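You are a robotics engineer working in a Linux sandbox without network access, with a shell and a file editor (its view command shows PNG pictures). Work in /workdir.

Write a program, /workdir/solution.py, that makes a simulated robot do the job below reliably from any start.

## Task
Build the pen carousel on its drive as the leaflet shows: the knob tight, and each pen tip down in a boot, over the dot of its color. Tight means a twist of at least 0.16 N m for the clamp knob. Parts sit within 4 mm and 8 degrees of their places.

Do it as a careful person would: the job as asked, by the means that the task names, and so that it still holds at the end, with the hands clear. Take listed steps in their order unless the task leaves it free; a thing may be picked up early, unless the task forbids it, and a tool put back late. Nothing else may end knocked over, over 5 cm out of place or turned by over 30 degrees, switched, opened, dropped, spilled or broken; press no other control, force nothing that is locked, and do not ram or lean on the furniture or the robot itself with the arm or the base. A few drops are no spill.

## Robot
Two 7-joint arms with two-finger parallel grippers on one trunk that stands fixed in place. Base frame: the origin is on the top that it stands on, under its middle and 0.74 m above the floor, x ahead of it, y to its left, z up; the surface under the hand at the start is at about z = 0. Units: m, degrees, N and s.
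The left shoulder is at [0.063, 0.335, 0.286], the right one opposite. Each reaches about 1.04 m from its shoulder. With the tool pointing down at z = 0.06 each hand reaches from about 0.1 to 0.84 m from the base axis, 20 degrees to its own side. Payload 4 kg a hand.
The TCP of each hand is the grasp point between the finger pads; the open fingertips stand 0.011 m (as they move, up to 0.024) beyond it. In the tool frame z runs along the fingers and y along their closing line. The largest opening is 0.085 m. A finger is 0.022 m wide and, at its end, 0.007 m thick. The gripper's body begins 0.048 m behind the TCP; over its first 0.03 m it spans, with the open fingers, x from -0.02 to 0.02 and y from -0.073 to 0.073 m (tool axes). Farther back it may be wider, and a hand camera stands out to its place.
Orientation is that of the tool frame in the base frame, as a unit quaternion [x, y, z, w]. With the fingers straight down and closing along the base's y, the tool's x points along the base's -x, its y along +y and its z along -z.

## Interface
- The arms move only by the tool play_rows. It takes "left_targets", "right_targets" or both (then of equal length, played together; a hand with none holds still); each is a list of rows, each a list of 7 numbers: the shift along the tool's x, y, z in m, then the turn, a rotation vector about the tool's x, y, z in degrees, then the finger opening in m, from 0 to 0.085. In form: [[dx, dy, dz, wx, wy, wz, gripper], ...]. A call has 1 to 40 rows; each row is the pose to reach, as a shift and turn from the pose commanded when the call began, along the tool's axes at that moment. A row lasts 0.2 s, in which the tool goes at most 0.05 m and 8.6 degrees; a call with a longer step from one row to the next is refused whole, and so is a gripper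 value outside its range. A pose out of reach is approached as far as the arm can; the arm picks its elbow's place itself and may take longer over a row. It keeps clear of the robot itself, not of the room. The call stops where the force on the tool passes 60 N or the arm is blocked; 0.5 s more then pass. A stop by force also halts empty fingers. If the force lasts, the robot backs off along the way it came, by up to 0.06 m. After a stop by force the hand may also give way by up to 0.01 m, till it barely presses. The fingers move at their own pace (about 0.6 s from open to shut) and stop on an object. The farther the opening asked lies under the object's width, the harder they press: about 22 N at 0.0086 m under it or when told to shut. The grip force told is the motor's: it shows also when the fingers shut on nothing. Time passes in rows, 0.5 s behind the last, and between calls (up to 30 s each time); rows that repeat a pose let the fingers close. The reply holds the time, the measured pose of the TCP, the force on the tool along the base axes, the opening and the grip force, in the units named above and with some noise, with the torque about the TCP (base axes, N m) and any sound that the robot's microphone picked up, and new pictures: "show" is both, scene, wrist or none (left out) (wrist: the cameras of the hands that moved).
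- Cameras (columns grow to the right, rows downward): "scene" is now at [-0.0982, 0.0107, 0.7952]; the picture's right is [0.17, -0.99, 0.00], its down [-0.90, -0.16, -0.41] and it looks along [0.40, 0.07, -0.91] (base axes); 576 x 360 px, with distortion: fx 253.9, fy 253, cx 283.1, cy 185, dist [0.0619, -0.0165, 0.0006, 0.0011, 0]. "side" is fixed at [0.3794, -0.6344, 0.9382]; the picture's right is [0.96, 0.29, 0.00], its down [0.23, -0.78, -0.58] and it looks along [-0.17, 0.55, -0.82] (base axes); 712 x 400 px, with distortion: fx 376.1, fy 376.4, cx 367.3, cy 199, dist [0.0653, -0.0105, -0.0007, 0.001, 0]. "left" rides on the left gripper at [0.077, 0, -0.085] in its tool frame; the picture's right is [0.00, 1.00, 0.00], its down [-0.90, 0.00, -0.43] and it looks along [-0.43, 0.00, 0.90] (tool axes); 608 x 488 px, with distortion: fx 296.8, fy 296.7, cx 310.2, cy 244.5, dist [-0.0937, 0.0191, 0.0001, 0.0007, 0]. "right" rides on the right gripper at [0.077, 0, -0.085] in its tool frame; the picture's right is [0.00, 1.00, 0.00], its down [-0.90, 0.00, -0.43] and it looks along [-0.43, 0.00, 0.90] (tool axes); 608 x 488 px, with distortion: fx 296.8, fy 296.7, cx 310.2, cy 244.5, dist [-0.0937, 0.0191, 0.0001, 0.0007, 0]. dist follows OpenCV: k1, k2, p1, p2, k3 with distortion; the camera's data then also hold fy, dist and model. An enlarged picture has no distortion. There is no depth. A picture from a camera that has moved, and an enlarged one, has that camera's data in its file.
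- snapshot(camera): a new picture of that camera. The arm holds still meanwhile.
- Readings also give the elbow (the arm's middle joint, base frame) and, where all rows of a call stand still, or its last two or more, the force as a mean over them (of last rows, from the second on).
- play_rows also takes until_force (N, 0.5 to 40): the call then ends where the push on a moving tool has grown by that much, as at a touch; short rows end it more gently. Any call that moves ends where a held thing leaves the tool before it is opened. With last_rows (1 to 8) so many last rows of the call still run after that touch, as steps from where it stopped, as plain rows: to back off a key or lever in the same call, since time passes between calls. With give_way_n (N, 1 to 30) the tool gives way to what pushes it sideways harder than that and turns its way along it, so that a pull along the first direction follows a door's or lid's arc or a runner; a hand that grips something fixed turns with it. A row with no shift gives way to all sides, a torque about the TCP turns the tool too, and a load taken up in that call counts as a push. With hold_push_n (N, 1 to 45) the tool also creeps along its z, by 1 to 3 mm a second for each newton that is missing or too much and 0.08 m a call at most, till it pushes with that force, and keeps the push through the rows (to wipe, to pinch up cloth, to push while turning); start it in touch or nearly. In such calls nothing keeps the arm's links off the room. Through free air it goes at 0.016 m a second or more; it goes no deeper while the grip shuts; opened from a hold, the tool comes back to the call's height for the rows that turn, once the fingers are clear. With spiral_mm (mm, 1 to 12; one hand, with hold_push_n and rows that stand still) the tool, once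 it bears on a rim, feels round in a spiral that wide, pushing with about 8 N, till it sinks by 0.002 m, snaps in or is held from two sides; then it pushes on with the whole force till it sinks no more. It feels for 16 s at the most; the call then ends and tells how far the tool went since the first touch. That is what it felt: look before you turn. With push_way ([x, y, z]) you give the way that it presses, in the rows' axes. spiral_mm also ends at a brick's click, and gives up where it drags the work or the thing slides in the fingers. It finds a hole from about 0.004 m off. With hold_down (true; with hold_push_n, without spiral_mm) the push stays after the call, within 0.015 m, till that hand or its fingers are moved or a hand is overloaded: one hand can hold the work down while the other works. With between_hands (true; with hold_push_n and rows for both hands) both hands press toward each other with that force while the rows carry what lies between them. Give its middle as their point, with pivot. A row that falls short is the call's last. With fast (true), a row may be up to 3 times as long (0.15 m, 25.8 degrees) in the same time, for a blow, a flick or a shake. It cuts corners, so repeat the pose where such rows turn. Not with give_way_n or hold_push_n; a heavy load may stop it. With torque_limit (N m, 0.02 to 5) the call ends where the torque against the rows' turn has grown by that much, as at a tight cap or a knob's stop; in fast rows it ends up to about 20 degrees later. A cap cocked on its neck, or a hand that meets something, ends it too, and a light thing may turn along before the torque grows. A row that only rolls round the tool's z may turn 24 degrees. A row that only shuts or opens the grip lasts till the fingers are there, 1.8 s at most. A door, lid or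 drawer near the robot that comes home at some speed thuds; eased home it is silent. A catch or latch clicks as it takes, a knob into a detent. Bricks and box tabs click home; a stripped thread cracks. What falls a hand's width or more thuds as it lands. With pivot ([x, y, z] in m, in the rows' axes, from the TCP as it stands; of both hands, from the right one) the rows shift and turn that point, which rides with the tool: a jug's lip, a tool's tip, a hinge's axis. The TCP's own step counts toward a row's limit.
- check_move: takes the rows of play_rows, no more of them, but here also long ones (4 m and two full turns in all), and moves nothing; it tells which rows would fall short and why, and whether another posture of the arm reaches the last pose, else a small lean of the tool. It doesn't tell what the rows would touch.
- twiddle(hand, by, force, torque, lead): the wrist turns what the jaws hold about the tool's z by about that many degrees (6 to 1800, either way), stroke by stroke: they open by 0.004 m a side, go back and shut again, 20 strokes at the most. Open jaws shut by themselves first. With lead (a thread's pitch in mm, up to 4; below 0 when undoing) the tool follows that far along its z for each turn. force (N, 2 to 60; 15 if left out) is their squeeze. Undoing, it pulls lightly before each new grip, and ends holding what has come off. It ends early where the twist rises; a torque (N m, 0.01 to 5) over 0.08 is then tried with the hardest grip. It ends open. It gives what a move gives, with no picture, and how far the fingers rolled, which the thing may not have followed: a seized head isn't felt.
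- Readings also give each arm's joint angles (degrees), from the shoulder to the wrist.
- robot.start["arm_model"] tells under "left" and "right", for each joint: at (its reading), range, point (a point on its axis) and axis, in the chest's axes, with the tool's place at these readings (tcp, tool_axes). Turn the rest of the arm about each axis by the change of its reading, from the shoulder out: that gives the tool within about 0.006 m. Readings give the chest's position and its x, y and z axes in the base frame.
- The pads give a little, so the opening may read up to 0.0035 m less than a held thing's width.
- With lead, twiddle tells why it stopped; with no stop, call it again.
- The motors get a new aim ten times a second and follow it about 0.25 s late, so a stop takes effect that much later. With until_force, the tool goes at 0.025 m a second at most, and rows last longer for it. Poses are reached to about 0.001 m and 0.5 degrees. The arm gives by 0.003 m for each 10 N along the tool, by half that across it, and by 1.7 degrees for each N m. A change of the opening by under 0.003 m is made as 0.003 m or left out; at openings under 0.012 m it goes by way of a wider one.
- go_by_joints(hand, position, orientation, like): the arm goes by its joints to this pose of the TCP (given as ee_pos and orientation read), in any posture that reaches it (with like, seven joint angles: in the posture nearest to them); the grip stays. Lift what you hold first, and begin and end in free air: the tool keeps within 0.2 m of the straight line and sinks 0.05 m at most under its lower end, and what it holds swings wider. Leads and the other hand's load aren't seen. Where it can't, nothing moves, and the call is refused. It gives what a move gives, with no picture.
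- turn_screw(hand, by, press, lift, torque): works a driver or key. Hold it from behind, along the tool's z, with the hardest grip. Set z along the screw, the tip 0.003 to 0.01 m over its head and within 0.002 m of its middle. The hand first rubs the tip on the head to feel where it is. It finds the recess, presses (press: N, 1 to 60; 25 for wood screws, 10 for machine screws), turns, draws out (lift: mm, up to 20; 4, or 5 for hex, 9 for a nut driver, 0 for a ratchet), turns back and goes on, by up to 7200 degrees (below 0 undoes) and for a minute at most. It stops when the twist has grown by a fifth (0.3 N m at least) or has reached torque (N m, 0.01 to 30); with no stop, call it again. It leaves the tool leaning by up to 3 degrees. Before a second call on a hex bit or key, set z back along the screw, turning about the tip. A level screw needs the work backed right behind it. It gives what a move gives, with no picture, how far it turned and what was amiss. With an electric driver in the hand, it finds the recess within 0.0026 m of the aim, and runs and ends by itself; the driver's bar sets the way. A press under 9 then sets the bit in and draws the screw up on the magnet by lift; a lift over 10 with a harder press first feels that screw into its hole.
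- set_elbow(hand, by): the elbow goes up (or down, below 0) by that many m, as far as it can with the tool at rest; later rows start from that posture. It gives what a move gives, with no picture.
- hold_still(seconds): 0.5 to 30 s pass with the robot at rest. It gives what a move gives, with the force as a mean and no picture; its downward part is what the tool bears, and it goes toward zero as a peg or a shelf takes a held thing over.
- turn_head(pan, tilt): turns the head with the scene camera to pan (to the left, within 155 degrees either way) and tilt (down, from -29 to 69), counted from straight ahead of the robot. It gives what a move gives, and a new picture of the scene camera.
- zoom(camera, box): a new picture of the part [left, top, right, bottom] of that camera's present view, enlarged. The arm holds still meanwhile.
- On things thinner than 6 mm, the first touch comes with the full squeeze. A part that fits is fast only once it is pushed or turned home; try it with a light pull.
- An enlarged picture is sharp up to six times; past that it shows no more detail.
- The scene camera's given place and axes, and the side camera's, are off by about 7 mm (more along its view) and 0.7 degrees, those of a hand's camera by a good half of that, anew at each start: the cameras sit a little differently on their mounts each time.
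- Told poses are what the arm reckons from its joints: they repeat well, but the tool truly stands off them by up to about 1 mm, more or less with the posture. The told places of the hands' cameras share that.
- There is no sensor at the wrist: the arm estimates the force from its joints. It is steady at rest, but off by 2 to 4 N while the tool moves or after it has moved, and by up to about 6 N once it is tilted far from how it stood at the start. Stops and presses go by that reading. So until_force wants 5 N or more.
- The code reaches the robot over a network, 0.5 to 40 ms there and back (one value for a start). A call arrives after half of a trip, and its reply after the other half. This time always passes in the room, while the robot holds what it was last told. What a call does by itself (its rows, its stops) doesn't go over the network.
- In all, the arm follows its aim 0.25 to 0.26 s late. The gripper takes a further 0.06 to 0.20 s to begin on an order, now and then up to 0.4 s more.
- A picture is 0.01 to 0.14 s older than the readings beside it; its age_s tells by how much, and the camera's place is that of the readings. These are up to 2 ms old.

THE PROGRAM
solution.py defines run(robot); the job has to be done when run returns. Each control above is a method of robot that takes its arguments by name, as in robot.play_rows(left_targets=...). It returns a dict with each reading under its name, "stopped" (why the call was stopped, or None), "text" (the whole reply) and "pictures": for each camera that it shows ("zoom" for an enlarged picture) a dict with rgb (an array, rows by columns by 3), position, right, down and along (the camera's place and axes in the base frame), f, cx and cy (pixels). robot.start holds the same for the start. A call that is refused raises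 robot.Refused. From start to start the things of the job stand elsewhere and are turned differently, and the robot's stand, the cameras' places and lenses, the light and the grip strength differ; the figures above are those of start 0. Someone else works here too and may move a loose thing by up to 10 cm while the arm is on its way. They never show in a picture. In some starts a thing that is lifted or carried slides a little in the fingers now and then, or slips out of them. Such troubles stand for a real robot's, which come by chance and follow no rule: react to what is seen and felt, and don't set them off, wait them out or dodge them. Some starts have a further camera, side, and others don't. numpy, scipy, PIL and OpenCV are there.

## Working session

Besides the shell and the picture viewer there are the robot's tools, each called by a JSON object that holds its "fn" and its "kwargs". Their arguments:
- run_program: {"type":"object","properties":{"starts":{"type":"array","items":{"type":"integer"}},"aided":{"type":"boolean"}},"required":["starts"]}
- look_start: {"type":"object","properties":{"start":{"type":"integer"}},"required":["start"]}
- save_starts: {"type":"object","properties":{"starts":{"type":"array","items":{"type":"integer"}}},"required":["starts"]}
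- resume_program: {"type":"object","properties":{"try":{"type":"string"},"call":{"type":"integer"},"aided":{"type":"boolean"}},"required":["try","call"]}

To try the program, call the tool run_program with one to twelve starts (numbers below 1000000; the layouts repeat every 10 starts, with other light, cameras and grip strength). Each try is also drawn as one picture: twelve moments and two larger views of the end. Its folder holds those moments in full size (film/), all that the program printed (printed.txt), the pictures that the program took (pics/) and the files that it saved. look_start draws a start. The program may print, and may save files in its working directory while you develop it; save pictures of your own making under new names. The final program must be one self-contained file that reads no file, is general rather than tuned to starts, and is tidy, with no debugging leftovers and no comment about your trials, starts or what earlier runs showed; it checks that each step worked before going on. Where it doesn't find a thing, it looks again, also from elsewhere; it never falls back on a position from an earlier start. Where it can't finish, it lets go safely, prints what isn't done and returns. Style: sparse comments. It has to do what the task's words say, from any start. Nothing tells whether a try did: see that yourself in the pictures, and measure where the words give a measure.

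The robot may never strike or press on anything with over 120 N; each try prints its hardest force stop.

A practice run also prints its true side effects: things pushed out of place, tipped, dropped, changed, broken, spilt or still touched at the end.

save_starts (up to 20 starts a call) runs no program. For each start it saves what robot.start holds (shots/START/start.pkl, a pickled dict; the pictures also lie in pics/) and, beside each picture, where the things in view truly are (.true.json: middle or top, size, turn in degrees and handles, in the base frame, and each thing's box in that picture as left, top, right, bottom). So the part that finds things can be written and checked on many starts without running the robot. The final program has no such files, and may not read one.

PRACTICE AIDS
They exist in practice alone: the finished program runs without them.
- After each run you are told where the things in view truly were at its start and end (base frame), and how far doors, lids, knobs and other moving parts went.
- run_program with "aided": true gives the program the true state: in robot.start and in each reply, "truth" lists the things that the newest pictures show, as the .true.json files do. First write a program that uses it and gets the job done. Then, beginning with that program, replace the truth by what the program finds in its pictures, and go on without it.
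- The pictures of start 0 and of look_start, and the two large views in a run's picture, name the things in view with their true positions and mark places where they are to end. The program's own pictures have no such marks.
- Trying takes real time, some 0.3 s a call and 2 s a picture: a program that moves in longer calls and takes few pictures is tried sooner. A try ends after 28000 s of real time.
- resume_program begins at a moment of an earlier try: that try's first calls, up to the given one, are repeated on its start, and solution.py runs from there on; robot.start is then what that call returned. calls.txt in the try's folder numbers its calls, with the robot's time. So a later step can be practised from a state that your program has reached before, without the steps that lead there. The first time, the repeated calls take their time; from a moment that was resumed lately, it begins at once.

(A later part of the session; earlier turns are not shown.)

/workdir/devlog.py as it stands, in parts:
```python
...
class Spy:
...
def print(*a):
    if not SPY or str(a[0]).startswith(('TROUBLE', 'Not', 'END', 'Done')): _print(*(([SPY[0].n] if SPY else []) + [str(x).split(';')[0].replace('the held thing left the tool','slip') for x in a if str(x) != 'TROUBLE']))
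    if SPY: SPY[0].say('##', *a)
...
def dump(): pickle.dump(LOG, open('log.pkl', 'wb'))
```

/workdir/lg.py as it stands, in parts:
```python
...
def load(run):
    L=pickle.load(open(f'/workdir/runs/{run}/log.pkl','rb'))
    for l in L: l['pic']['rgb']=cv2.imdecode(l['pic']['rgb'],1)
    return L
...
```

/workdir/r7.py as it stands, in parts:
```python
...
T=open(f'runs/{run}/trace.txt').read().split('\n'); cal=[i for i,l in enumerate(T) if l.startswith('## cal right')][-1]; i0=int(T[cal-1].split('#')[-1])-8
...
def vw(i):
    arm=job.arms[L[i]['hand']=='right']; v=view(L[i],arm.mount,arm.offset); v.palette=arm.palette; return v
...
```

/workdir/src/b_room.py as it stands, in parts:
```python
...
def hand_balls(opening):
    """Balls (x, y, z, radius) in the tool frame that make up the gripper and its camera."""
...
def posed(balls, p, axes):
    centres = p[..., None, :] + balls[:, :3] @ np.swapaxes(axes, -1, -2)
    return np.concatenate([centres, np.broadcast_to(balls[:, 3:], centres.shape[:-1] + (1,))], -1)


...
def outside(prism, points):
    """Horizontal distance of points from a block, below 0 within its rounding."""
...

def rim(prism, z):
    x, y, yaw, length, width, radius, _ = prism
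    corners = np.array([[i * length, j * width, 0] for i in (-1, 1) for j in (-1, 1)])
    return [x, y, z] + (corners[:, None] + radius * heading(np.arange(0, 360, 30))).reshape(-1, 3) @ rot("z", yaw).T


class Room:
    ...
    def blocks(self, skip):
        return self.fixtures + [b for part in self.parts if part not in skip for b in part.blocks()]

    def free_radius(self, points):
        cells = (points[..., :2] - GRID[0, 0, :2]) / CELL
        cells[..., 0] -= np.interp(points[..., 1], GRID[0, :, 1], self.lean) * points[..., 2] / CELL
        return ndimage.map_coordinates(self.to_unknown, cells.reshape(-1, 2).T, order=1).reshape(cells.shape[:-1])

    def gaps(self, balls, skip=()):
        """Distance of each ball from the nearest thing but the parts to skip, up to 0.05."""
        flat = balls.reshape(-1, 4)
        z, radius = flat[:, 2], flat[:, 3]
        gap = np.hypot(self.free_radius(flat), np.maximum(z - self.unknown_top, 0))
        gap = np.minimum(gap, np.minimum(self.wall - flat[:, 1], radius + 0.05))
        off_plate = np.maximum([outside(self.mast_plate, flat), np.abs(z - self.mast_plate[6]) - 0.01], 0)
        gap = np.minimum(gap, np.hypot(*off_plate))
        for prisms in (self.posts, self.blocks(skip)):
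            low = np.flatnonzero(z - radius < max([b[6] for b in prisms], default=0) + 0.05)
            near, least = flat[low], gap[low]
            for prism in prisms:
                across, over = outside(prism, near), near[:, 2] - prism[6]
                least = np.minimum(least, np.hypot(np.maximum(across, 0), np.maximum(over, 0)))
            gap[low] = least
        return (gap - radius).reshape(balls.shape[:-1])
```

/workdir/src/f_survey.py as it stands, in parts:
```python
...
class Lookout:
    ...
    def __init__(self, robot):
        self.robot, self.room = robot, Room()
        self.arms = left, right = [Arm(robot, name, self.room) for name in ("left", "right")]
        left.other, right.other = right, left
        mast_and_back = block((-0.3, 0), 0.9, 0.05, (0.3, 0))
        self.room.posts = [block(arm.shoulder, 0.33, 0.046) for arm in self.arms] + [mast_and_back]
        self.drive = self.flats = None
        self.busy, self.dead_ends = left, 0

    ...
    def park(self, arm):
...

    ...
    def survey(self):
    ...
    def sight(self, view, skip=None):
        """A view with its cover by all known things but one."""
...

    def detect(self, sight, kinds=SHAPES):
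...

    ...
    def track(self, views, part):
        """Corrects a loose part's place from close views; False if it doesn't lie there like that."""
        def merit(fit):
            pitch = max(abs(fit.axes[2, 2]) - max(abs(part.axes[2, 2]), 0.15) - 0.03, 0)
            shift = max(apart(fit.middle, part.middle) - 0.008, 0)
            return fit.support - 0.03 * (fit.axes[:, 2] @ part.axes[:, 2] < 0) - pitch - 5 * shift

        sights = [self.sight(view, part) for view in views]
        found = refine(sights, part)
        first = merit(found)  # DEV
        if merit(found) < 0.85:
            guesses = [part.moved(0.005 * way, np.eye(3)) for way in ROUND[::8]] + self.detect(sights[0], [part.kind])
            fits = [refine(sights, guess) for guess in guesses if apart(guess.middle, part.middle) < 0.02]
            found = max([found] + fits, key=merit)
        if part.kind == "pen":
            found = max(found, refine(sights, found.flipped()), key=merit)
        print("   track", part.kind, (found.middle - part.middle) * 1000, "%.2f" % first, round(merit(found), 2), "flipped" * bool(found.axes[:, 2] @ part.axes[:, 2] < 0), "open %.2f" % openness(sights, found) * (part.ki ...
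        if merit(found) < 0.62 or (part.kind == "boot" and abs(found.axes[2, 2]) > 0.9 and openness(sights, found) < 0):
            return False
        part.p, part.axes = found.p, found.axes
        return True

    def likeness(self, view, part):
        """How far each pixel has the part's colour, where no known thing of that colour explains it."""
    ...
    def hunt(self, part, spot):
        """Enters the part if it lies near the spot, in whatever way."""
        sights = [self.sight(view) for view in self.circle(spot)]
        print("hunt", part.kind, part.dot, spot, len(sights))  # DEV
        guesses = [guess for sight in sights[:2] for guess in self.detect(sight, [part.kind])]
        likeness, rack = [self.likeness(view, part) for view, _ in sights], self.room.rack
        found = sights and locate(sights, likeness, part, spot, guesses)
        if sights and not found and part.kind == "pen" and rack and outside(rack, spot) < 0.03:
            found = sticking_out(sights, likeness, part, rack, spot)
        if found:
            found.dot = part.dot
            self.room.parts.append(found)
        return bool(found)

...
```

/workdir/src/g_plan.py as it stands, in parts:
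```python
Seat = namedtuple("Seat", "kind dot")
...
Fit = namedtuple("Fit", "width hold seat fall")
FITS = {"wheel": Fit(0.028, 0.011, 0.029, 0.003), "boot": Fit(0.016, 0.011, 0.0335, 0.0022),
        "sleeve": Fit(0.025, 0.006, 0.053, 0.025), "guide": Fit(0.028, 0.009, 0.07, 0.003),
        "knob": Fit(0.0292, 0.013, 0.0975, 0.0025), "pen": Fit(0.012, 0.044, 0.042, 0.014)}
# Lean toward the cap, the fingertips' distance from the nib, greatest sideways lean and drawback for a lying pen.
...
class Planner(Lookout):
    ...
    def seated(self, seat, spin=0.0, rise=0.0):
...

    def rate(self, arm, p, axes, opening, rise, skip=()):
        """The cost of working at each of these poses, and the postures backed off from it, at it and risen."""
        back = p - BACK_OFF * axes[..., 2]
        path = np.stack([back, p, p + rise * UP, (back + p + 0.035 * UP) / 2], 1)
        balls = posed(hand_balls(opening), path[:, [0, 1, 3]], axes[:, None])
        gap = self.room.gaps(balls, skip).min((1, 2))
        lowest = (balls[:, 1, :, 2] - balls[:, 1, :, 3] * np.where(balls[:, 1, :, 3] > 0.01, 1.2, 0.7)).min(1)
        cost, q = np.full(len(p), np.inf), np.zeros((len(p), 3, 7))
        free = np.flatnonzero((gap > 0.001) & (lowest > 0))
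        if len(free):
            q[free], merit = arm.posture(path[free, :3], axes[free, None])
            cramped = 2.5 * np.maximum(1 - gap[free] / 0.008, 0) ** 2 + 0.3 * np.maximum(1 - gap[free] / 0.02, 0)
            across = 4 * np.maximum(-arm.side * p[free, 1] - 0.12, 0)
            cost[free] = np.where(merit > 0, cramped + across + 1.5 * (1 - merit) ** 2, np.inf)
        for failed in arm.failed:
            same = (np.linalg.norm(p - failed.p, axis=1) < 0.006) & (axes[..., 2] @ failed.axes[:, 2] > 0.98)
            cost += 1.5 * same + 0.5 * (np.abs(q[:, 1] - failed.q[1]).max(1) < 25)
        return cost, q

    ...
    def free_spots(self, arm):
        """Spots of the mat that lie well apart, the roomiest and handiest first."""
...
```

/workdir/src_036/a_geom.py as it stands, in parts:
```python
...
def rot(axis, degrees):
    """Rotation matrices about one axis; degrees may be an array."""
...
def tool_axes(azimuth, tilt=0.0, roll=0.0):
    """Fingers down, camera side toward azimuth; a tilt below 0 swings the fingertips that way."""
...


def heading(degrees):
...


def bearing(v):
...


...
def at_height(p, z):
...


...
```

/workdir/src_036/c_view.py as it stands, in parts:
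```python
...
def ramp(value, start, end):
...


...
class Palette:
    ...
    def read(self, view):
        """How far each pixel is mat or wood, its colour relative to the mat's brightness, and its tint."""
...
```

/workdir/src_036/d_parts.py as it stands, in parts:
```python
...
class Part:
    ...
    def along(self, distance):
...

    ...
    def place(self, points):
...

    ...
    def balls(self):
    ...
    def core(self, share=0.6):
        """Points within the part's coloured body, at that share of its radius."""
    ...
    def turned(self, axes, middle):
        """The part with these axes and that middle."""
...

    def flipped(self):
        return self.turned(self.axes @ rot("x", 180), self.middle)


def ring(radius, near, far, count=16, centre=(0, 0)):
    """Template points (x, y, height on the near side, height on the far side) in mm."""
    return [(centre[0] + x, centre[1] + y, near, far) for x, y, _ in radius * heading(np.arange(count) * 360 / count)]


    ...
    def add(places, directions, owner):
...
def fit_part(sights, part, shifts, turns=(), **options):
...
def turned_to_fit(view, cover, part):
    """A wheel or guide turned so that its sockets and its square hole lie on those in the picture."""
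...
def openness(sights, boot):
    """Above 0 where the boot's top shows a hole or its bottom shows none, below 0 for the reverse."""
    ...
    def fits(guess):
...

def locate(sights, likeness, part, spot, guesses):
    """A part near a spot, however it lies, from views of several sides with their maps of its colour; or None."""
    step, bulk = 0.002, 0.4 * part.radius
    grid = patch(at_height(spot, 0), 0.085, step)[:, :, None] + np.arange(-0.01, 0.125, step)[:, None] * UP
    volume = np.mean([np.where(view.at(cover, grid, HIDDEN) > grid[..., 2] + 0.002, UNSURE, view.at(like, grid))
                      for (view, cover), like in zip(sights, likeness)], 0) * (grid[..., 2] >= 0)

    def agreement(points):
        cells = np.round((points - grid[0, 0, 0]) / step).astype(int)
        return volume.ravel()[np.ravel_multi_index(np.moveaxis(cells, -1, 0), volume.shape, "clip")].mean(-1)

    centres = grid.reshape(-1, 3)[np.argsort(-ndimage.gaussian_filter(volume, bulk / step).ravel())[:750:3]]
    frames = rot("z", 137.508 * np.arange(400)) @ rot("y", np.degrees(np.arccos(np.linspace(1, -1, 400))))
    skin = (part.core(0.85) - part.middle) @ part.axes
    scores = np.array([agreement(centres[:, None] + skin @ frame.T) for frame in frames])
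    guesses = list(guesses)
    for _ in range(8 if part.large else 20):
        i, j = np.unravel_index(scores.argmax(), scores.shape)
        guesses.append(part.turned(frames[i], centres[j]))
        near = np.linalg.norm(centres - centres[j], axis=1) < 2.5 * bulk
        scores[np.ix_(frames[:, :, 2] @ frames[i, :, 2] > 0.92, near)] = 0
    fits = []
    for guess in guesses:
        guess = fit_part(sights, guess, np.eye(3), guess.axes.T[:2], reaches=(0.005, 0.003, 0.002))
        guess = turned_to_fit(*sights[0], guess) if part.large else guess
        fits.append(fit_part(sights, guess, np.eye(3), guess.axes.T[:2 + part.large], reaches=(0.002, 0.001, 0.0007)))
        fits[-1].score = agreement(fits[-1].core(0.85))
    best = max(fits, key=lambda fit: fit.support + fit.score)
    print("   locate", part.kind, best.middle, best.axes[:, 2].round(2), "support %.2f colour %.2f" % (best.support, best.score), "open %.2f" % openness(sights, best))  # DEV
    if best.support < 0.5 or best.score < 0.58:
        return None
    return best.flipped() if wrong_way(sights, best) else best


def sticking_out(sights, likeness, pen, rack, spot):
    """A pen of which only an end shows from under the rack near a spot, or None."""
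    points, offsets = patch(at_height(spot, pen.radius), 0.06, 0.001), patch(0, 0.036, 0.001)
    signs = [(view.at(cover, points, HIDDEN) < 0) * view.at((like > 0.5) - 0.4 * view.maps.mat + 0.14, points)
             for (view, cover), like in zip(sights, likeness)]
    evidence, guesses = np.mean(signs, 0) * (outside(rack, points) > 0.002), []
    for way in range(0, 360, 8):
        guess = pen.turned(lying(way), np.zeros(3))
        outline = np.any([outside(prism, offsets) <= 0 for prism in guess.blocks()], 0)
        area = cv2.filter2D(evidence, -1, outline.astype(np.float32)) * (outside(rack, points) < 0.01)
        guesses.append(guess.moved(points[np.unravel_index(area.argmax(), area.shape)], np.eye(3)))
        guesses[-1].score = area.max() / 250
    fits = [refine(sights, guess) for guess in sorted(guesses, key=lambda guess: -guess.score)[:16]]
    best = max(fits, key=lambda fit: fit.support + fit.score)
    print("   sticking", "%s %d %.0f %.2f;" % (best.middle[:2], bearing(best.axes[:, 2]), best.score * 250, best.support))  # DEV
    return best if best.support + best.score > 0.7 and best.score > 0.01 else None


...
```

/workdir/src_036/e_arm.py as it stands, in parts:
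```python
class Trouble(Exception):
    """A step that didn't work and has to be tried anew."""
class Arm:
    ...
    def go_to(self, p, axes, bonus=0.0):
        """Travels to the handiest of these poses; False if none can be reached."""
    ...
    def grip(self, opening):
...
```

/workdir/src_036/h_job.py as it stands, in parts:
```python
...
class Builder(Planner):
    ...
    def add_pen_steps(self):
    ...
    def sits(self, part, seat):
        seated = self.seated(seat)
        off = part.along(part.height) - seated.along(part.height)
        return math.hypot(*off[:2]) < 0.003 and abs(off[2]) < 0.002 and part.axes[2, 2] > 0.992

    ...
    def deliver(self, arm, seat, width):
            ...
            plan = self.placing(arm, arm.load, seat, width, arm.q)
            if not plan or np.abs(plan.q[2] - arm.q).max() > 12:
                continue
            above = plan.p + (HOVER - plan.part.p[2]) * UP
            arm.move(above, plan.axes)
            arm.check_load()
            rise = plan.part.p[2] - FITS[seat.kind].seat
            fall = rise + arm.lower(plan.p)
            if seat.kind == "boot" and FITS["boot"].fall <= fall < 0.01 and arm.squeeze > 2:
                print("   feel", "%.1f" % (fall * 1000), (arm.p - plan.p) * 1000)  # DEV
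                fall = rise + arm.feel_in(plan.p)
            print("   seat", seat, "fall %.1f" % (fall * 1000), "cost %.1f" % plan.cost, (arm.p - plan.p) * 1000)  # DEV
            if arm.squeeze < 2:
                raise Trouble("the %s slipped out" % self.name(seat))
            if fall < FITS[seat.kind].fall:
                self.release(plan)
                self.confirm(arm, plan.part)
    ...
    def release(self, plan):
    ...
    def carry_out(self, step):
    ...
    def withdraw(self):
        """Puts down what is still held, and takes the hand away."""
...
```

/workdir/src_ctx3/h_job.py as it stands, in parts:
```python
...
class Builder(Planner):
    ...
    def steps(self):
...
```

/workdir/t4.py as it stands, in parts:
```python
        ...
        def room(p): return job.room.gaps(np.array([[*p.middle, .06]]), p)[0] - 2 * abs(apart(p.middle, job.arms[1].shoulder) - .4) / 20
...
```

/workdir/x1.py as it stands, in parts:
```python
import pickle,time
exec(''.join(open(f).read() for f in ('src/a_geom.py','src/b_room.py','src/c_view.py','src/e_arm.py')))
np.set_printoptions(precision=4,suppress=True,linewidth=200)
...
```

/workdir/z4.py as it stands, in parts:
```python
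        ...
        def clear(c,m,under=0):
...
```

```bash
cd /workdir && cp -r src src_ctx11 && python3 - <<'E'
import re
def sub(f,a,b):
    s=open(f).read(); assert s.count(a)==1,(f,a,s.count(a)); open(f,'w').write(s.replace(a,b))
sub('src/b_room.py','''    def gaps(self, balls, skip=()):
        """Distance of each ball from the nearest thing but the parts to skip, up to 0.05."""
        flat = balls.reshape(-1, 4)
        z, radius = flat[:, 2], flat[:, 3]
        gap = np.hypot(self.free_radius(flat), np.maximum(z - self.unknown_top, 0))
        gap = np.minimum(gap, np.minimum(self.wall - flat[:, 1], radius + 0.05))
        off_plate = np.maximum([outside(self.mast_plate, flat), np.abs(z - self.mast_plate[6]) - 0.01], 0)
        gap = np.minimum(gap, np.hypot(*off_plate))
        for prisms in (self.posts, self.blocks(skip)):
            low = np.flatnonzero(z - radius < max([b[6] for b in prisms], default=0) + 0.05)
            near, least = flat[low], gap[low]
            for prism in prisms:
                across, over = outside(prism, near), near[:, 2] - prism[6]
                least = np.minimum(least, np.hypot(np.maximum(across, 0), np.maximum(over, 0)))
            gap[low] = least
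        return (gap - radius).reshape(balls.shape[:-1])
''','''    def robot_gaps(self, balls):
        """Distance of each ball from the robot's fixed parts."""
        off_plate = np.maximum([outside(self.mast_plate, balls), np.abs(balls[..., 2] - self.mast_plate[6]) - 0.01], 0)
        return np.minimum(np.hypot(*off_plate), clear_of(self.posts, balls)) - balls[..., 3]

    def gaps(self, balls, skip=()):
        """Distance of each ball from the nearest thing but the parts to skip, up to 0.05."""
        flat, prisms = balls.reshape(-1, 4), self.blocks(skip)
        z, radius = flat[:, 2], flat[:, 3]
        gap = np.minimum(np.hypot(self.free_radius(flat), np.maximum(z - self.unknown_top, 0)), self.wall - flat[:, 1])
        low = np.flatnonzero(z - radius < max([b[6] for b in prisms], default=0) + 0.05)
        gap[low] = np.minimum(gap[low], clear_of(prisms, flat[low]))
        return np.minimum(gap - radius, np.minimum(self.robot_gaps(flat), 0.05)).reshape(balls.shape[:-1])
''')
sub('src/b_room.py','''def rim(prism, z):''','''def clear_of(prisms, points):
    """Distance of points from the nearest of these blocks."""
    least = np.full(points.shape[:-1], np.inf)
    for prism in prisms:
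        across, over = outside(prism, points), points[..., 2] - prism[6]
        least = np.minimum(least, np.hypot(np.maximum(across, 0), np.maximum(over, 0)))
    return least


def rim(prism, z):''')
sub('src/g_plan.py','''            across = 4 * np.maximum(-arm.side * p[free, 1] - 0.12, 0)
''','''            # The arm keeps clear of the robot as if its fingers were wide open.
            spread = posed(hand_balls(0.085)[:-7], path[free][:, [1, 3]], axes[free, None])
            cramped += 5 * ramp(self.room.robot_gaps(spread).min((1, 2)), 0.009, 0)
            across = 4 * np.maximum(-arm.side * p[free, 1] - 0.12, 0)
''')
sub('src/d_parts.py','''    def flipped(self):
        return self.turned(self.axes @ rot("x", 180), self.middle)
''','''    def flipped(self):
        return self.turned(self.axes @ rot("x", 180), self.middle)

    def upended(self):
        """The part with its ends exchanged and its widest piece left in place."""
        widest = self.shape[self.shape[:, 3].argmax()]
        return self.turned(self.axes @ rot("x", 180), 2 * self.along((widest[2] + widest[4]) / 2) - self.middle)
''')
sub('src/d_parts.py','''    centres = grid.reshape(-1, 3)''','''    def settled(guess):
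        guess = fit_part(sights, guess, np.eye(3), guess.axes.T[:2], reaches=(0.005, 0.003, 0.002))
        guess = turned_to_fit(*sights[0], guess) if part.large else guess
        fit = fit_part(sights, guess, np.eye(3), guess.axes.T[:2 + part.large], reaches=(0.002, 0.001, 0.0007))
        fit.score = agreement(fit.core(0.85))
        return fit

    centres = grid.reshape(-1, 3)''')
sub('src/d_parts.py','''    fits = []
    for guess in guesses:
        guess = fit_part(sights, guess, np.eye(3), guess.axes.T[:2], reaches=(0.005, 0.003, 0.002))
        guess = turned_to_fit(*sights[0], guess) if part.large else guess
        fits.append(fit_part(sights, guess, np.eye(3), guess.axes.T[:2 + part.large], reaches=(0.002, 0.001, 0.0007)))
        fits[-1].score = agreement(fits[-1].core(0.85))
    best = max(fits, key=lambda fit: fit.support + fit.score)
''','''    best = max(map(settled, guesses), key=likelihood)
    best = max(best, settled(best.upended()), key=likelihood)
''')
sub('src/d_parts.py','''    best = max(fits, key=lambda fit: fit.support + fit.score)
    print("   sticking"''','''    best = max(fits, key=likelihood)
    print("   sticking"''')
sub('src/d_parts.py','''best.support + best.score > 0.7 and''','''likelihood(best) > 0.7 and''')
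sub('src/d_parts.py','''def locate(sights''','''def likelihood(fit):
    return fit.support + fit.score


def locate(sights''')
sub('src/f_survey.py','''        self.drive = self.flats = None
''','''        self.drive = self.flats = self.hunted = None
''')
sub('src/f_survey.py','''        if merit(found) < 0.62 or (part.kind == "boot" and abs(found.axes[2, 2]) > 0.9 and openness(sights, found) < 0):
            return False
''','''        upset = part.kind == "boot" and abs(found.axes[2, 2]) > 0.9 and openness(sights, found) < 0
        if upset or merit(found) < (0.48 if part is self.hunted else 0.62):
            return False
''')
sub('src/f_survey.py','''            found.dot = part.dot
''','''            found.dot, self.hunted = part.dot, found
''')
sub('src/g_plan.py','Fit(0.0292, 0.013, 0.0975, 0.0025)','Fit(0.0292, 0.013, 0.0965, 0.003)')
sub('src/h_job.py','abs(off[2]) < 0.002 and part.axes','abs(off[2]) < 0.003 and part.axes')
E
./mk.sh; grep -hE "seat Seat\(kind='knob'" runs/03[168]_*/trace.txt | cut -c1-120 | sed -e 's/.*fall/fall/' | head -24
cat > r9.py <<'E'
from r7 import *
for idx,spot in (((115,116,117),[.2665,-.0743,.04]),((100,101,102),[.0862,.2734,.01])):
    S=[job.sight(vw(i)) for i in idx]; part=Part('knob',spot,np.eye(3))
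    f=locate(S,[job.likeness(v,part) for v,_ in S],part,np.array(spot),[g for s in S[:2] for g in job.detect(s,['knob'])]); print(f.p,job.sits(f,Seat('knob',None)))
E
python3 r9.py
```

```text
fall -0.3 cost 0.0 [ 0.2853 -0.0088 -0.9251]
fall 0.1 cost 0.0 [ 0.6597 -0.3023 -0.5267]
fall 0.8 cost 0.0 [-0.155   0.4005  0.2227]
fall 0.6 cost 0.0 [ 0.1976 -0.104  -0.0248]
fall 0.2 cost 0.0 [ 0.1542 -0.3646 -0.4254]
fall 0.4 cost 0.0 [-0.0318  0.103  -0.2243]
fall 0.2 cost 0.1 [-0.0138 -0.1072 -0.4286]
fall 0.1 cost 0.0 [ 0.2002 -0.3561 -0.5245]
fall 0.3 cost 0.0 [ 0.3563 -0.1674 -0.3271]
fall 0.3 cost 0.0 [ 0.0532 -0.2868 -0.3249]
fall 2.1 cost 0.0 [ 0.1991 -0.0176  1.4758]
fall 3.0 cost 0.0 [0.3273 0.3986 2.3765]
fall 2.7 cost 0.0 [0.6771 0.0638 2.0768]
fall 1.2 cost 0.0 [ 0.539  -0.142   0.5745]
fall 0.4 cost 0.0 [ 0.5021 -0.1006 -0.2234]
fall 2.0 cost 0.0 [0.5175 0.0715 1.3751]
fall 0.3 cost 0.0 [ 0.3639 -0.0998 -0.325 ]
fall 0.1 cost 0.0 [ 0.1062 -0.0867 -0.5226]
fall 0.3 cost 0.0 [ 0.3004 -0.0096 -0.3257]
fall -0.1 cost 0.0 [ 0.2186 -0.0207 -0.725 ]
fall 0.5 cost 0.1 [-0.2595 -0.007  -0.0981]
fall 0.4 cost 0.1 [-0.3581 -0.0766 -0.2331]
fall 0.5 cost 0.1 [ 0.096  -0.3616 -0.1256]
   locate knob [ 0.2665 -0.0743  0.1074] [-0.01 -0.    1.  ] support 0.83 colour 0.73 open -1.23
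[ 0.2667 -0.0743  0.0954] True
   locate knob [0.0861 0.2734 0.0107] [-0.03 -0.02  1.  ] support 0.76 colour 0.90 open -1.85
[ 0.0865  0.2737 -0.0013] False
```

```bash
cd /workdir && sed -i 's/Fit(0.0292, 0.013, 0.0965, 0.003)/Fit(0.0292, 0.013, 0.0965, 0.0035)/' src/g_plan.py && grep -E "seat Seat\(kind='knob'.*fall [1-9]" runs/0[23]*/trace.txt | cut -c1-140 | sed -e 's/Seat.*dot=None)//' ; f=$(grep -lE "seat Seat\(kind='knob'.*fall 3.0" runs/03[168]_*/trace.txt | head -1); echo $f; grep -B9 -A22 -E "seat Seat\(kind='knob'.*fall 3.0" $f | cut -c1-200
```

```text
runs/022_start84/trace.txt:##    seat  fall 2.3 cost 0.0 [ 0.0712 -0.2863  1.6745]
runs/022_start86/trace.txt:##    seat  fall 2.8 cost 0.0 [ 0.5033 -0.0895  2.1752]
runs/022_start86/trace.txt:##    seat  fall 2.6 cost 0.1 [ 0.7308 -0.0269  1.9748]
runs/022_start87/trace.txt:##    seat  fall 1.0 cost 0.0 [0.252  0.0597 0.3746]
runs/027_start90/trace.txt:##    seat  fall 2.3 cost 0.0 [0.0743 0.1056 1.678 ]
runs/027_start97/trace.txt:##    seat  fall 1.0 cost 0.0 [0.0478 0.1416 0.375 ]
runs/028_start106/trace.txt:##    seat  fall 2.9 cost 0.1 [ 0.1763 -0.3046  2.2755]
runs/028_start106/trace.txt:##    seat  fall 2.6 cost 0.1 [ 0.1952 -0.1484  1.9756]
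runs/028_start107/trace.txt:##    seat  fall 1.6 cost 0.1 [0.3956 0.3448 0.9734]
runs/030_start21/trace.txt:##    seat  fall 2.1 cost 0.0 [ 0.2583 -0.4957  1.4768]
runs/030_start22/trace.txt:##    seat  fall 2.3 cost 0.1 [0.063  0.3116 1.6733]
runs/036_start136/trace.txt:##    seat  fall 2.1 cost 0.0 [ 0.1991 -0.0176  1.4758]
runs/036_start137/trace.txt:##    seat  fall 3.0 cost 0.0 [0.3273 0.3986 2.3765]
runs/036_start137/trace.txt:##    seat  fall 2.7 cost 0.0 [0.6771 0.0638 2.0768]
runs/036_start137/trace.txt:##    seat  fall 1.2 cost 0.0 [ 0.539  -0.142   0.5745]
runs/036_start139/trace.txt:##    seat  fall 2.0 cost 0.0 [0.5175 0.0715 1.3751]
runs/036_start137/trace.txt
227 play r 394+1.5 [ 0.4931 -0.3801  0.1071] q [  18   35   36  106  -27   48 -118] F [1.0, 0.2, -0.6] w 0.0299 17.5 (5, [0.0, 0.0, -70.0, 21.2])  
228 go_b r 396+1.8 [ 0.4202 -0.3301  0.1706] q [  38   22   50  115  -21   52 -127] F [2.1, -0.2, -0.6] w 0.0299 17.1   
229 go_b r 399+2.9 [ 0.2642 -0.0751  0.1623] q [ 52  14   1 120   0  45 -96] F [1.5, -0.1, -0.6] w 0.0299 17.1   
230 zoom r [211, 223, 402, 376] # 67
##    load knob [-0.0001  0.7959 -0.0001] 0.70 [0. 0. 0.] True
231 zoom r [179, 142, 435, 348] # 68
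##    carrier [-0.4707 -0.1432  0.1048] 0.0 0.64
232 play r 400+0.9 [ 0.2658 -0.0752  0.1618] q [ 52  14   1 120   0  45 -95] F [1.7, -0.5, -0.4] w 0.0299 17.6 (1, [0.2, -0.9, -0.0, 21.2])  
233 play r 402+1.7 [ 0.2658 -0.0743  0.1373] q [ 52  17   1 122   0  40 -96] F [1.2, -1.3, 6.3] w 0.0299 17.4 (6, [0.0, -0.1, 26.9, 21.2]) {'until_force': 10} 
##    seat Seat(kind='knob', dot=None) fall 3.0 cost 0.0 [0.3273 0.3986 2.3765]
234 play r 402+0.9 [ 0.2651 -0.0748  0.1617] q [ 52  14   1 120   0  45 -96] F [1.3, -1.0, -1.3] w 0.0299 17.2 (2, [-0.0, 0.1, -26.9, 21.2])  
235 zoom r [213, 223, 404, 376] # 69
##    load knob [-0.0001  0.074  -0.    ] 0.74 [0. 0. 0.] True
236 zoom r [180, 142, 437, 349] # 70
##    carrier [-0.6728 -0.0607  0.2014] 0.1 0.63
237 play r 403+0.9 [ 0.2652 -0.0748  0.1615] q [ 52  14   1 120   0  45 -96] F [1.3, -1.1, -1.4] w 0.0299 17.8 (1, [-0.2, 0.0, 0.0, 21.2])  
238 play r 405+1.7 [ 0.266  -0.0745  0.137 ] q [ 52  18   1 122   0  40 -96] F [1.1, -1.8, 4.9] w 0.0299 17.8 (6, [0.0, -0.1, 26.9, 21.2]) {'until_force': 10} 
##    seat Seat(kind='knob', dot=None) fall 2.7 cost 0.0 [0.6771 0.0638 2.0768]
239 play r 406+0.9 [ 0.2656 -0.0748  0.1619] q [ 52  14   1 120   0  45 -96] F [2.0, -0.5, -0.1] w 0.0299 17.4 (2, [-0.0, 0.1, -26.9, 21.2])  
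## lay [ 0.42   -0.21    0.0127] cost 0.5
240 go_b r 409+3.0 [ 0.4209 -0.2099  0.1072] q [ 20  26   2 116  -1  38 -78] F [1.0, -0.1, -0.2] w 0.0299 18.0   
241 play r 412+3.5 [ 0.4206 -0.2091  0.037 ] q [ 20  35   2 119  -2  26 -77] F [0.8, 0.0, -1.2] w 0.0299 17.7 (15, [0.0, 0.0, 70.0, 21.2]) {'until_force': 10} 
242 play r 413+0.9 [ 0.4205 -0.2092  0.037 ] q [ 20  35   2 119  -2  26 -77] F [0.9, 0.0, -1.0] w 0.038 0.0 (1, [0.0, 0.0, 0.0, 37.9])  
243 play r 414+1.1 [ 0.4206 -0.2093  0.0723] q [ 20  30   2 118  -1  32 -77] F [2.4, -0.4, -2.1] w 0.038 0.0 (3, [0.0, 0.0, -35.0, 37.9])  
244 play r 416+1.0 [ 0.4206 -0.2091  0.1228] q [ 20  24   2 115  -1  41 -77] F [1.6, 0.5, -0.4] w 0.038 0.0 (2, [0.0, 0.0, -50.0, 37.9])  
245 go_b r 417+1.7 [ 0.4192 -0.2102  0.1224] q [ 20  24   2 115  -1  41 -77] F [0.4, 0.8, 0.4] w 0.038 0.0   
246 zoom r [220, 159, 394, 298] # 71
##    track knob [-0.4558  0.6104 -0.0299] 0.83 0.86  
## take knob None right cost 0.2 [ 0.4195 -0.2094  0.012 ] 0.0292 0.0412 0
247 play r 419+1.6 [ 0.4191 -0.2098  0.0715] q [ 20  30   2 118  -2  32 -76] F [2.1, -0.9, -0.6] w 0.0412 0.2 (2, [-0.7, -0.1, 50.0, 41.2])  
248 play r 421+2.1 [ 0.4192 -0.2095  0.0364] q [ 19  35   1 119  -1  25 -77] F [1.7, -0.7, -0.1] w 0.0412 0.2 (8, [0.0, 0.0, 35.0, 41.2]) {'until_force': 10} 
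249 play r 422+0.9 [ 0.4195 -0.2093  0.0375] q [ 19  35   1 119  -1  26 -77] F [1.1, -0.3, -0.3] w 0.0299 16.7 (1, [0.0, 0.0, 0.0, 21.2])  
```

```bash
cd /workdir && cat t7.py t3.py devlog.py
```

```text
final_run = run
def hard_spot(job,arm,rng):
    r=job.room; load=arm.load; tilts=np.arange(-60,61); rise=(tool_axes(0,tilts)@load.axes[:,2])[:,2]
    tilt=tilts[rise.argmax() if load.kind!='pen' else (np.abs(rise)+np.abs(tilts)/300).argmin()]
    hand=hand_balls(arm.width+.004)
    for _ in range(4000):
        c=at_height(job.drive,0)+[0,.1 if load.kind in('boot','wheel') else -.155,0]+.3*np.sqrt(rng.uniform())*heading(rng.uniform(0,360))
        rad=0 if load.kind=='pen' else load.radius-.008
        if c[0]<0 or r.free_radius(c)<.04+rad or min(outside(b,c) for b in r.posts)<.04+rad: continue
        near=min(outside(b,c) for b in (r.rack,r.fixtures[0]))-rad
        if near<.012 or not (near<.035 or min(outside(b,c) for b in r.posts)<.11+rad or r.free_radius(c)<.06+rad or min(apart(c,q.middle)-q.radius for q in r.parts)<.028+rad): continue
        f=tool_axes([rng.uniform(0,360)],tilt)
        height=max(0.0007-(np.vstack(load.solids())@f[0,2]).min(),(1.25*hand[:,3]-hand[:,:3]@f[0,2]).max())
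        p=(c-f@load.middle)*[1,1,0]+height*UP; laid=load.moved(p[0],f[0])
        if r.gaps(laid.balls()).min()<.003: continue
        cost,q=job.rate(arm,p,f,arm.width+.006,CARRY)
        if cost[0]<3.5: return Plan(cost[0],arm,laid,p[0],f[0],q[0],arm.width,arm.width+.006)
def scramble(job,rng):
    for arm in job.arms: job.park(arm)
    job.survey(); job.add_pen_steps(); nudger=job.plan_nudge; job.plan_nudge=lambda *a:None
    parts=job.loose_pens()+[p for p in job.loose() if p.kind=='boot'][:3]+[p for p in job.loose() if p.kind not in('pen','boot') and rng.uniform()<.5]
    job.laying=lambda arm,*a:hard_spot(job,arm,rng)
    def tidy():
        job.free_hand()
        while job.lost: job.find(*job.lost[0]); del job.lost[0]
    for part in sorted(parts,key=lambda p:p.p[1]):
        try:
            tidy(); plan=job.plan_for(part,None,job.arms)
            if not plan or plan.cost>3 or part not in job.room.parts: continue
            plan=job.approach(plan,None); job.take(plan); job.set_down(plan.arm,None)
        except Trouble as e: print('scramble',e)
    for pen in job.loose_pens():
        try:
            tidy(); r=job.room
            for side in rng.permutation([90,-90,180]):
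                way=heading(bearing(pen.axes[:,2])+side)
                n=next((n for n in range(40) if r.gaps(pen.moved(n*.001*way,np.eye(3)).balls(),[pen]).min()<.001 or min(outside(b,pen.along(.0275)+n*.001*way) for b in r.posts)<.035),0)
                job.plan_nudge=lambda pen,arms:job.plan_stroke(pen,pen,heading(bearing(pen.axes[:,2])+side),n*.001,arms)
                plan=n>4 and pen in r.parts and job.plan_nudge(pen,job.arms)
                if plan:
                    plan=job.approach(plan,None)
                    if plan.stroke is not None: job.nudge(plan)
                    break
        except Trouble as e: print('scramble',e)
    job.withdraw()
def run(robot):
    robot = Spy(robot)
    try:
        job=Builder(robot); scramble(job,np.random.default_rng(int(robot.start['pictures']['scene']['rgb'].sum())))
        print('END scramble',len(LOG)); robot.start.update({k:v for k,v in robot.last.items() if k!='pictures'}); del job
        final_run(robot)
    finally: dump()
final_run = run
def run(robot):
    robot = Spy(robot)
    try: final_run(robot)
    finally: dump()


# ---- development only
import pickle, time as _time
np.set_printoptions(precision=4, suppress=True, linewidth=200)
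LOG = []
class Spy:
    def __init__(s, robot):
        s.r = robot; s.Refused = robot.Refused; s.start = dict(robot.start); s.n = 0; s.t = s.start.get('clock', 0); s.last = s.start
        if 'arm_model' not in s.start or 'left' not in s.start.get('pictures', {}) or 'right' not in s.start.get('pictures', {}):
            z = pickle.load(open('/workdir/shots/0/start.pkl', 'rb'))
            s.start['arm_model'] = z['arm_model']; s.start['pictures'] = z['pictures']
        SPY.append(s); s.f = open('trace.txt', 'w'); s.truth = s.start.get('truth')
    def say(s, *a):
        _print(*a, file=s.f); s.f.flush()
    def __getattr__(s, name):
        def call(**kw):
            try: o = getattr(s.r, name)(**kw)
            except s.Refused as e:
                s.say('   REFUSED', name, {k: np.round(v, 3) for k, v in kw.items() if k in ('position', 'like')}, e); raise
            s.n += 1
            h = kw.get('hand') or kw.get('camera') or ('left' if 'left_targets' in kw else 'right')
            if o.get('truth'): s.truth = o['truth']
            if name in ('zoom', 'snapshot'):
                pic = dict(o['pictures'].get('zoom') or o['pictures'][h])
                pic['rgb'] = cv2.imencode('.png', pic['rgb'])[1]
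                LOG.append(dict(n=s.n, hand=h, pic=pic, truth=o.get('truth'), read={k[len(h) + 1:]: v for k, v in s.last.items() if k.startswith(h)}))
                s.say(s.n, name, h[0], kw.get('box'), '#', len(LOG) - 1)
            else:
                s.last = o; dt = o['clock'] - s.t; s.t = o['clock']
                opt = {k: v for k, v in kw.items() if k not in ('hand', 'left_targets', 'right_targets', 'position', 'orientation', 'like')}
                rows = kw.get(h + '_targets')
                s.say(s.n, name[:4], h[0], '%.0f+%.1f' % (s.t, dt), np.array(o[h + '_ee_pos']), 'q', np.round(o[h + '_joint angles']).astype(int), 'F', o[h + '_ft_force'], 'w', o[h + '_width'], o[h + '_finger_force'],
                      (len(rows), np.round(np.array(rows[-1])[[0, 1, 2, 6]] * 1000, 1).tolist()) if rows else '', opt or '', o['stopped'] or '',
                      *[l for l in o['text'].split('\n') if l and not l.startswith(('clock', 'left_', 'right_', 'chest', 'head', 'stopped')) and 'joints allow' not in l])
            return o
        return call
_print = print
def print(*a):
    if not SPY or str(a[0]).startswith(('TROUBLE', 'Not', 'END', 'Done')): _print(*(([SPY[0].n] if SPY else []) + [str(x).split(';')[0].replace('the held thing left the tool','slip') for x in a if str(x) != 'TROUBLE']))
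    if SPY: SPY[0].say('##', *a)
SPY = []
def dump(): pickle.dump(LOG, open('log.pkl', 'wb'))
```

```bash
cd /workdir && python3 - <<'E'
def sub(f,a,b):
    s=open(f).read(); assert s.count(a)==1,(f,a,s.count(a)); open(f,'w').write(s.replace(a,b))
sub('src/g_plan.py','Fit(0.0292, 0.013, 0.0965, 0.0035)','Fit(0.0292, 0.013, 0.0965, 0.003)')
sub('src/h_job.py','''if seat.kind == "boot" and FITS["boot"].fall <= fall < 0.01 and arm.squeeze > 2:''','''if seat.kind in ("boot", "knob") and FITS[seat.kind].fall <= fall < 0.01 and arm.squeeze > 2:''')
E
cat > t14.py <<'E'
def run(robot):
    robot = Spy(robot); job=Builder(robot); rng=np.random.default_rng(int(robot.start['pictures']['scene']['rgb'].sum()))
    try:
        for arm in job.arms: job.park(arm)
        job.survey(); job.add_pen_steps(); r=job.room
        usual=job.deliver; dropped=set(); seated=job.seated; off=[.0014*heading(rng.uniform(0,360))]
        def shifted(seat,spin=0.,rise=0.):
            p=seated(seat,spin,rise)
            if seat.kind=='knob' and rise and off: p.p=p.p+off[0]
            return p
        job.seated=shifted; release=job.release
        def rel(plan):
            if plan.part.kind=='knob' and plan.part.p[2]>.08: off.clear()
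            release(plan)
        job.release=rel
        def deliver(arm,seat,width):
            if seat.kind in dropped: return usual(arm,seat,width)
            dropped.add(seat.kind); spot=job.free_spots(arm)[0]; most=15 if arm.load.large else 60
            f=tool_axes(bearing(spot-arm.shoulder)+np.arange(-90,91,30),rng.choice([-1,1])*rng.uniform(most/2,most))
            if arm.go_to(at_height(spot,rng.uniform(.08,.13)),f): arm.grip(width+.015); print('END dropped',seat.kind)
            raise Trouble('test drop')
        job.deliver=deliver
        for k in (0,2,3,4): job.carry_out(job.steps[k])
        print('END tight',job.tight)
    except Exception as e: print('END failed',e)
    finally: job.withdraw(); dump()
E
./mk.sh t14.py
```

```text
(no output)
```

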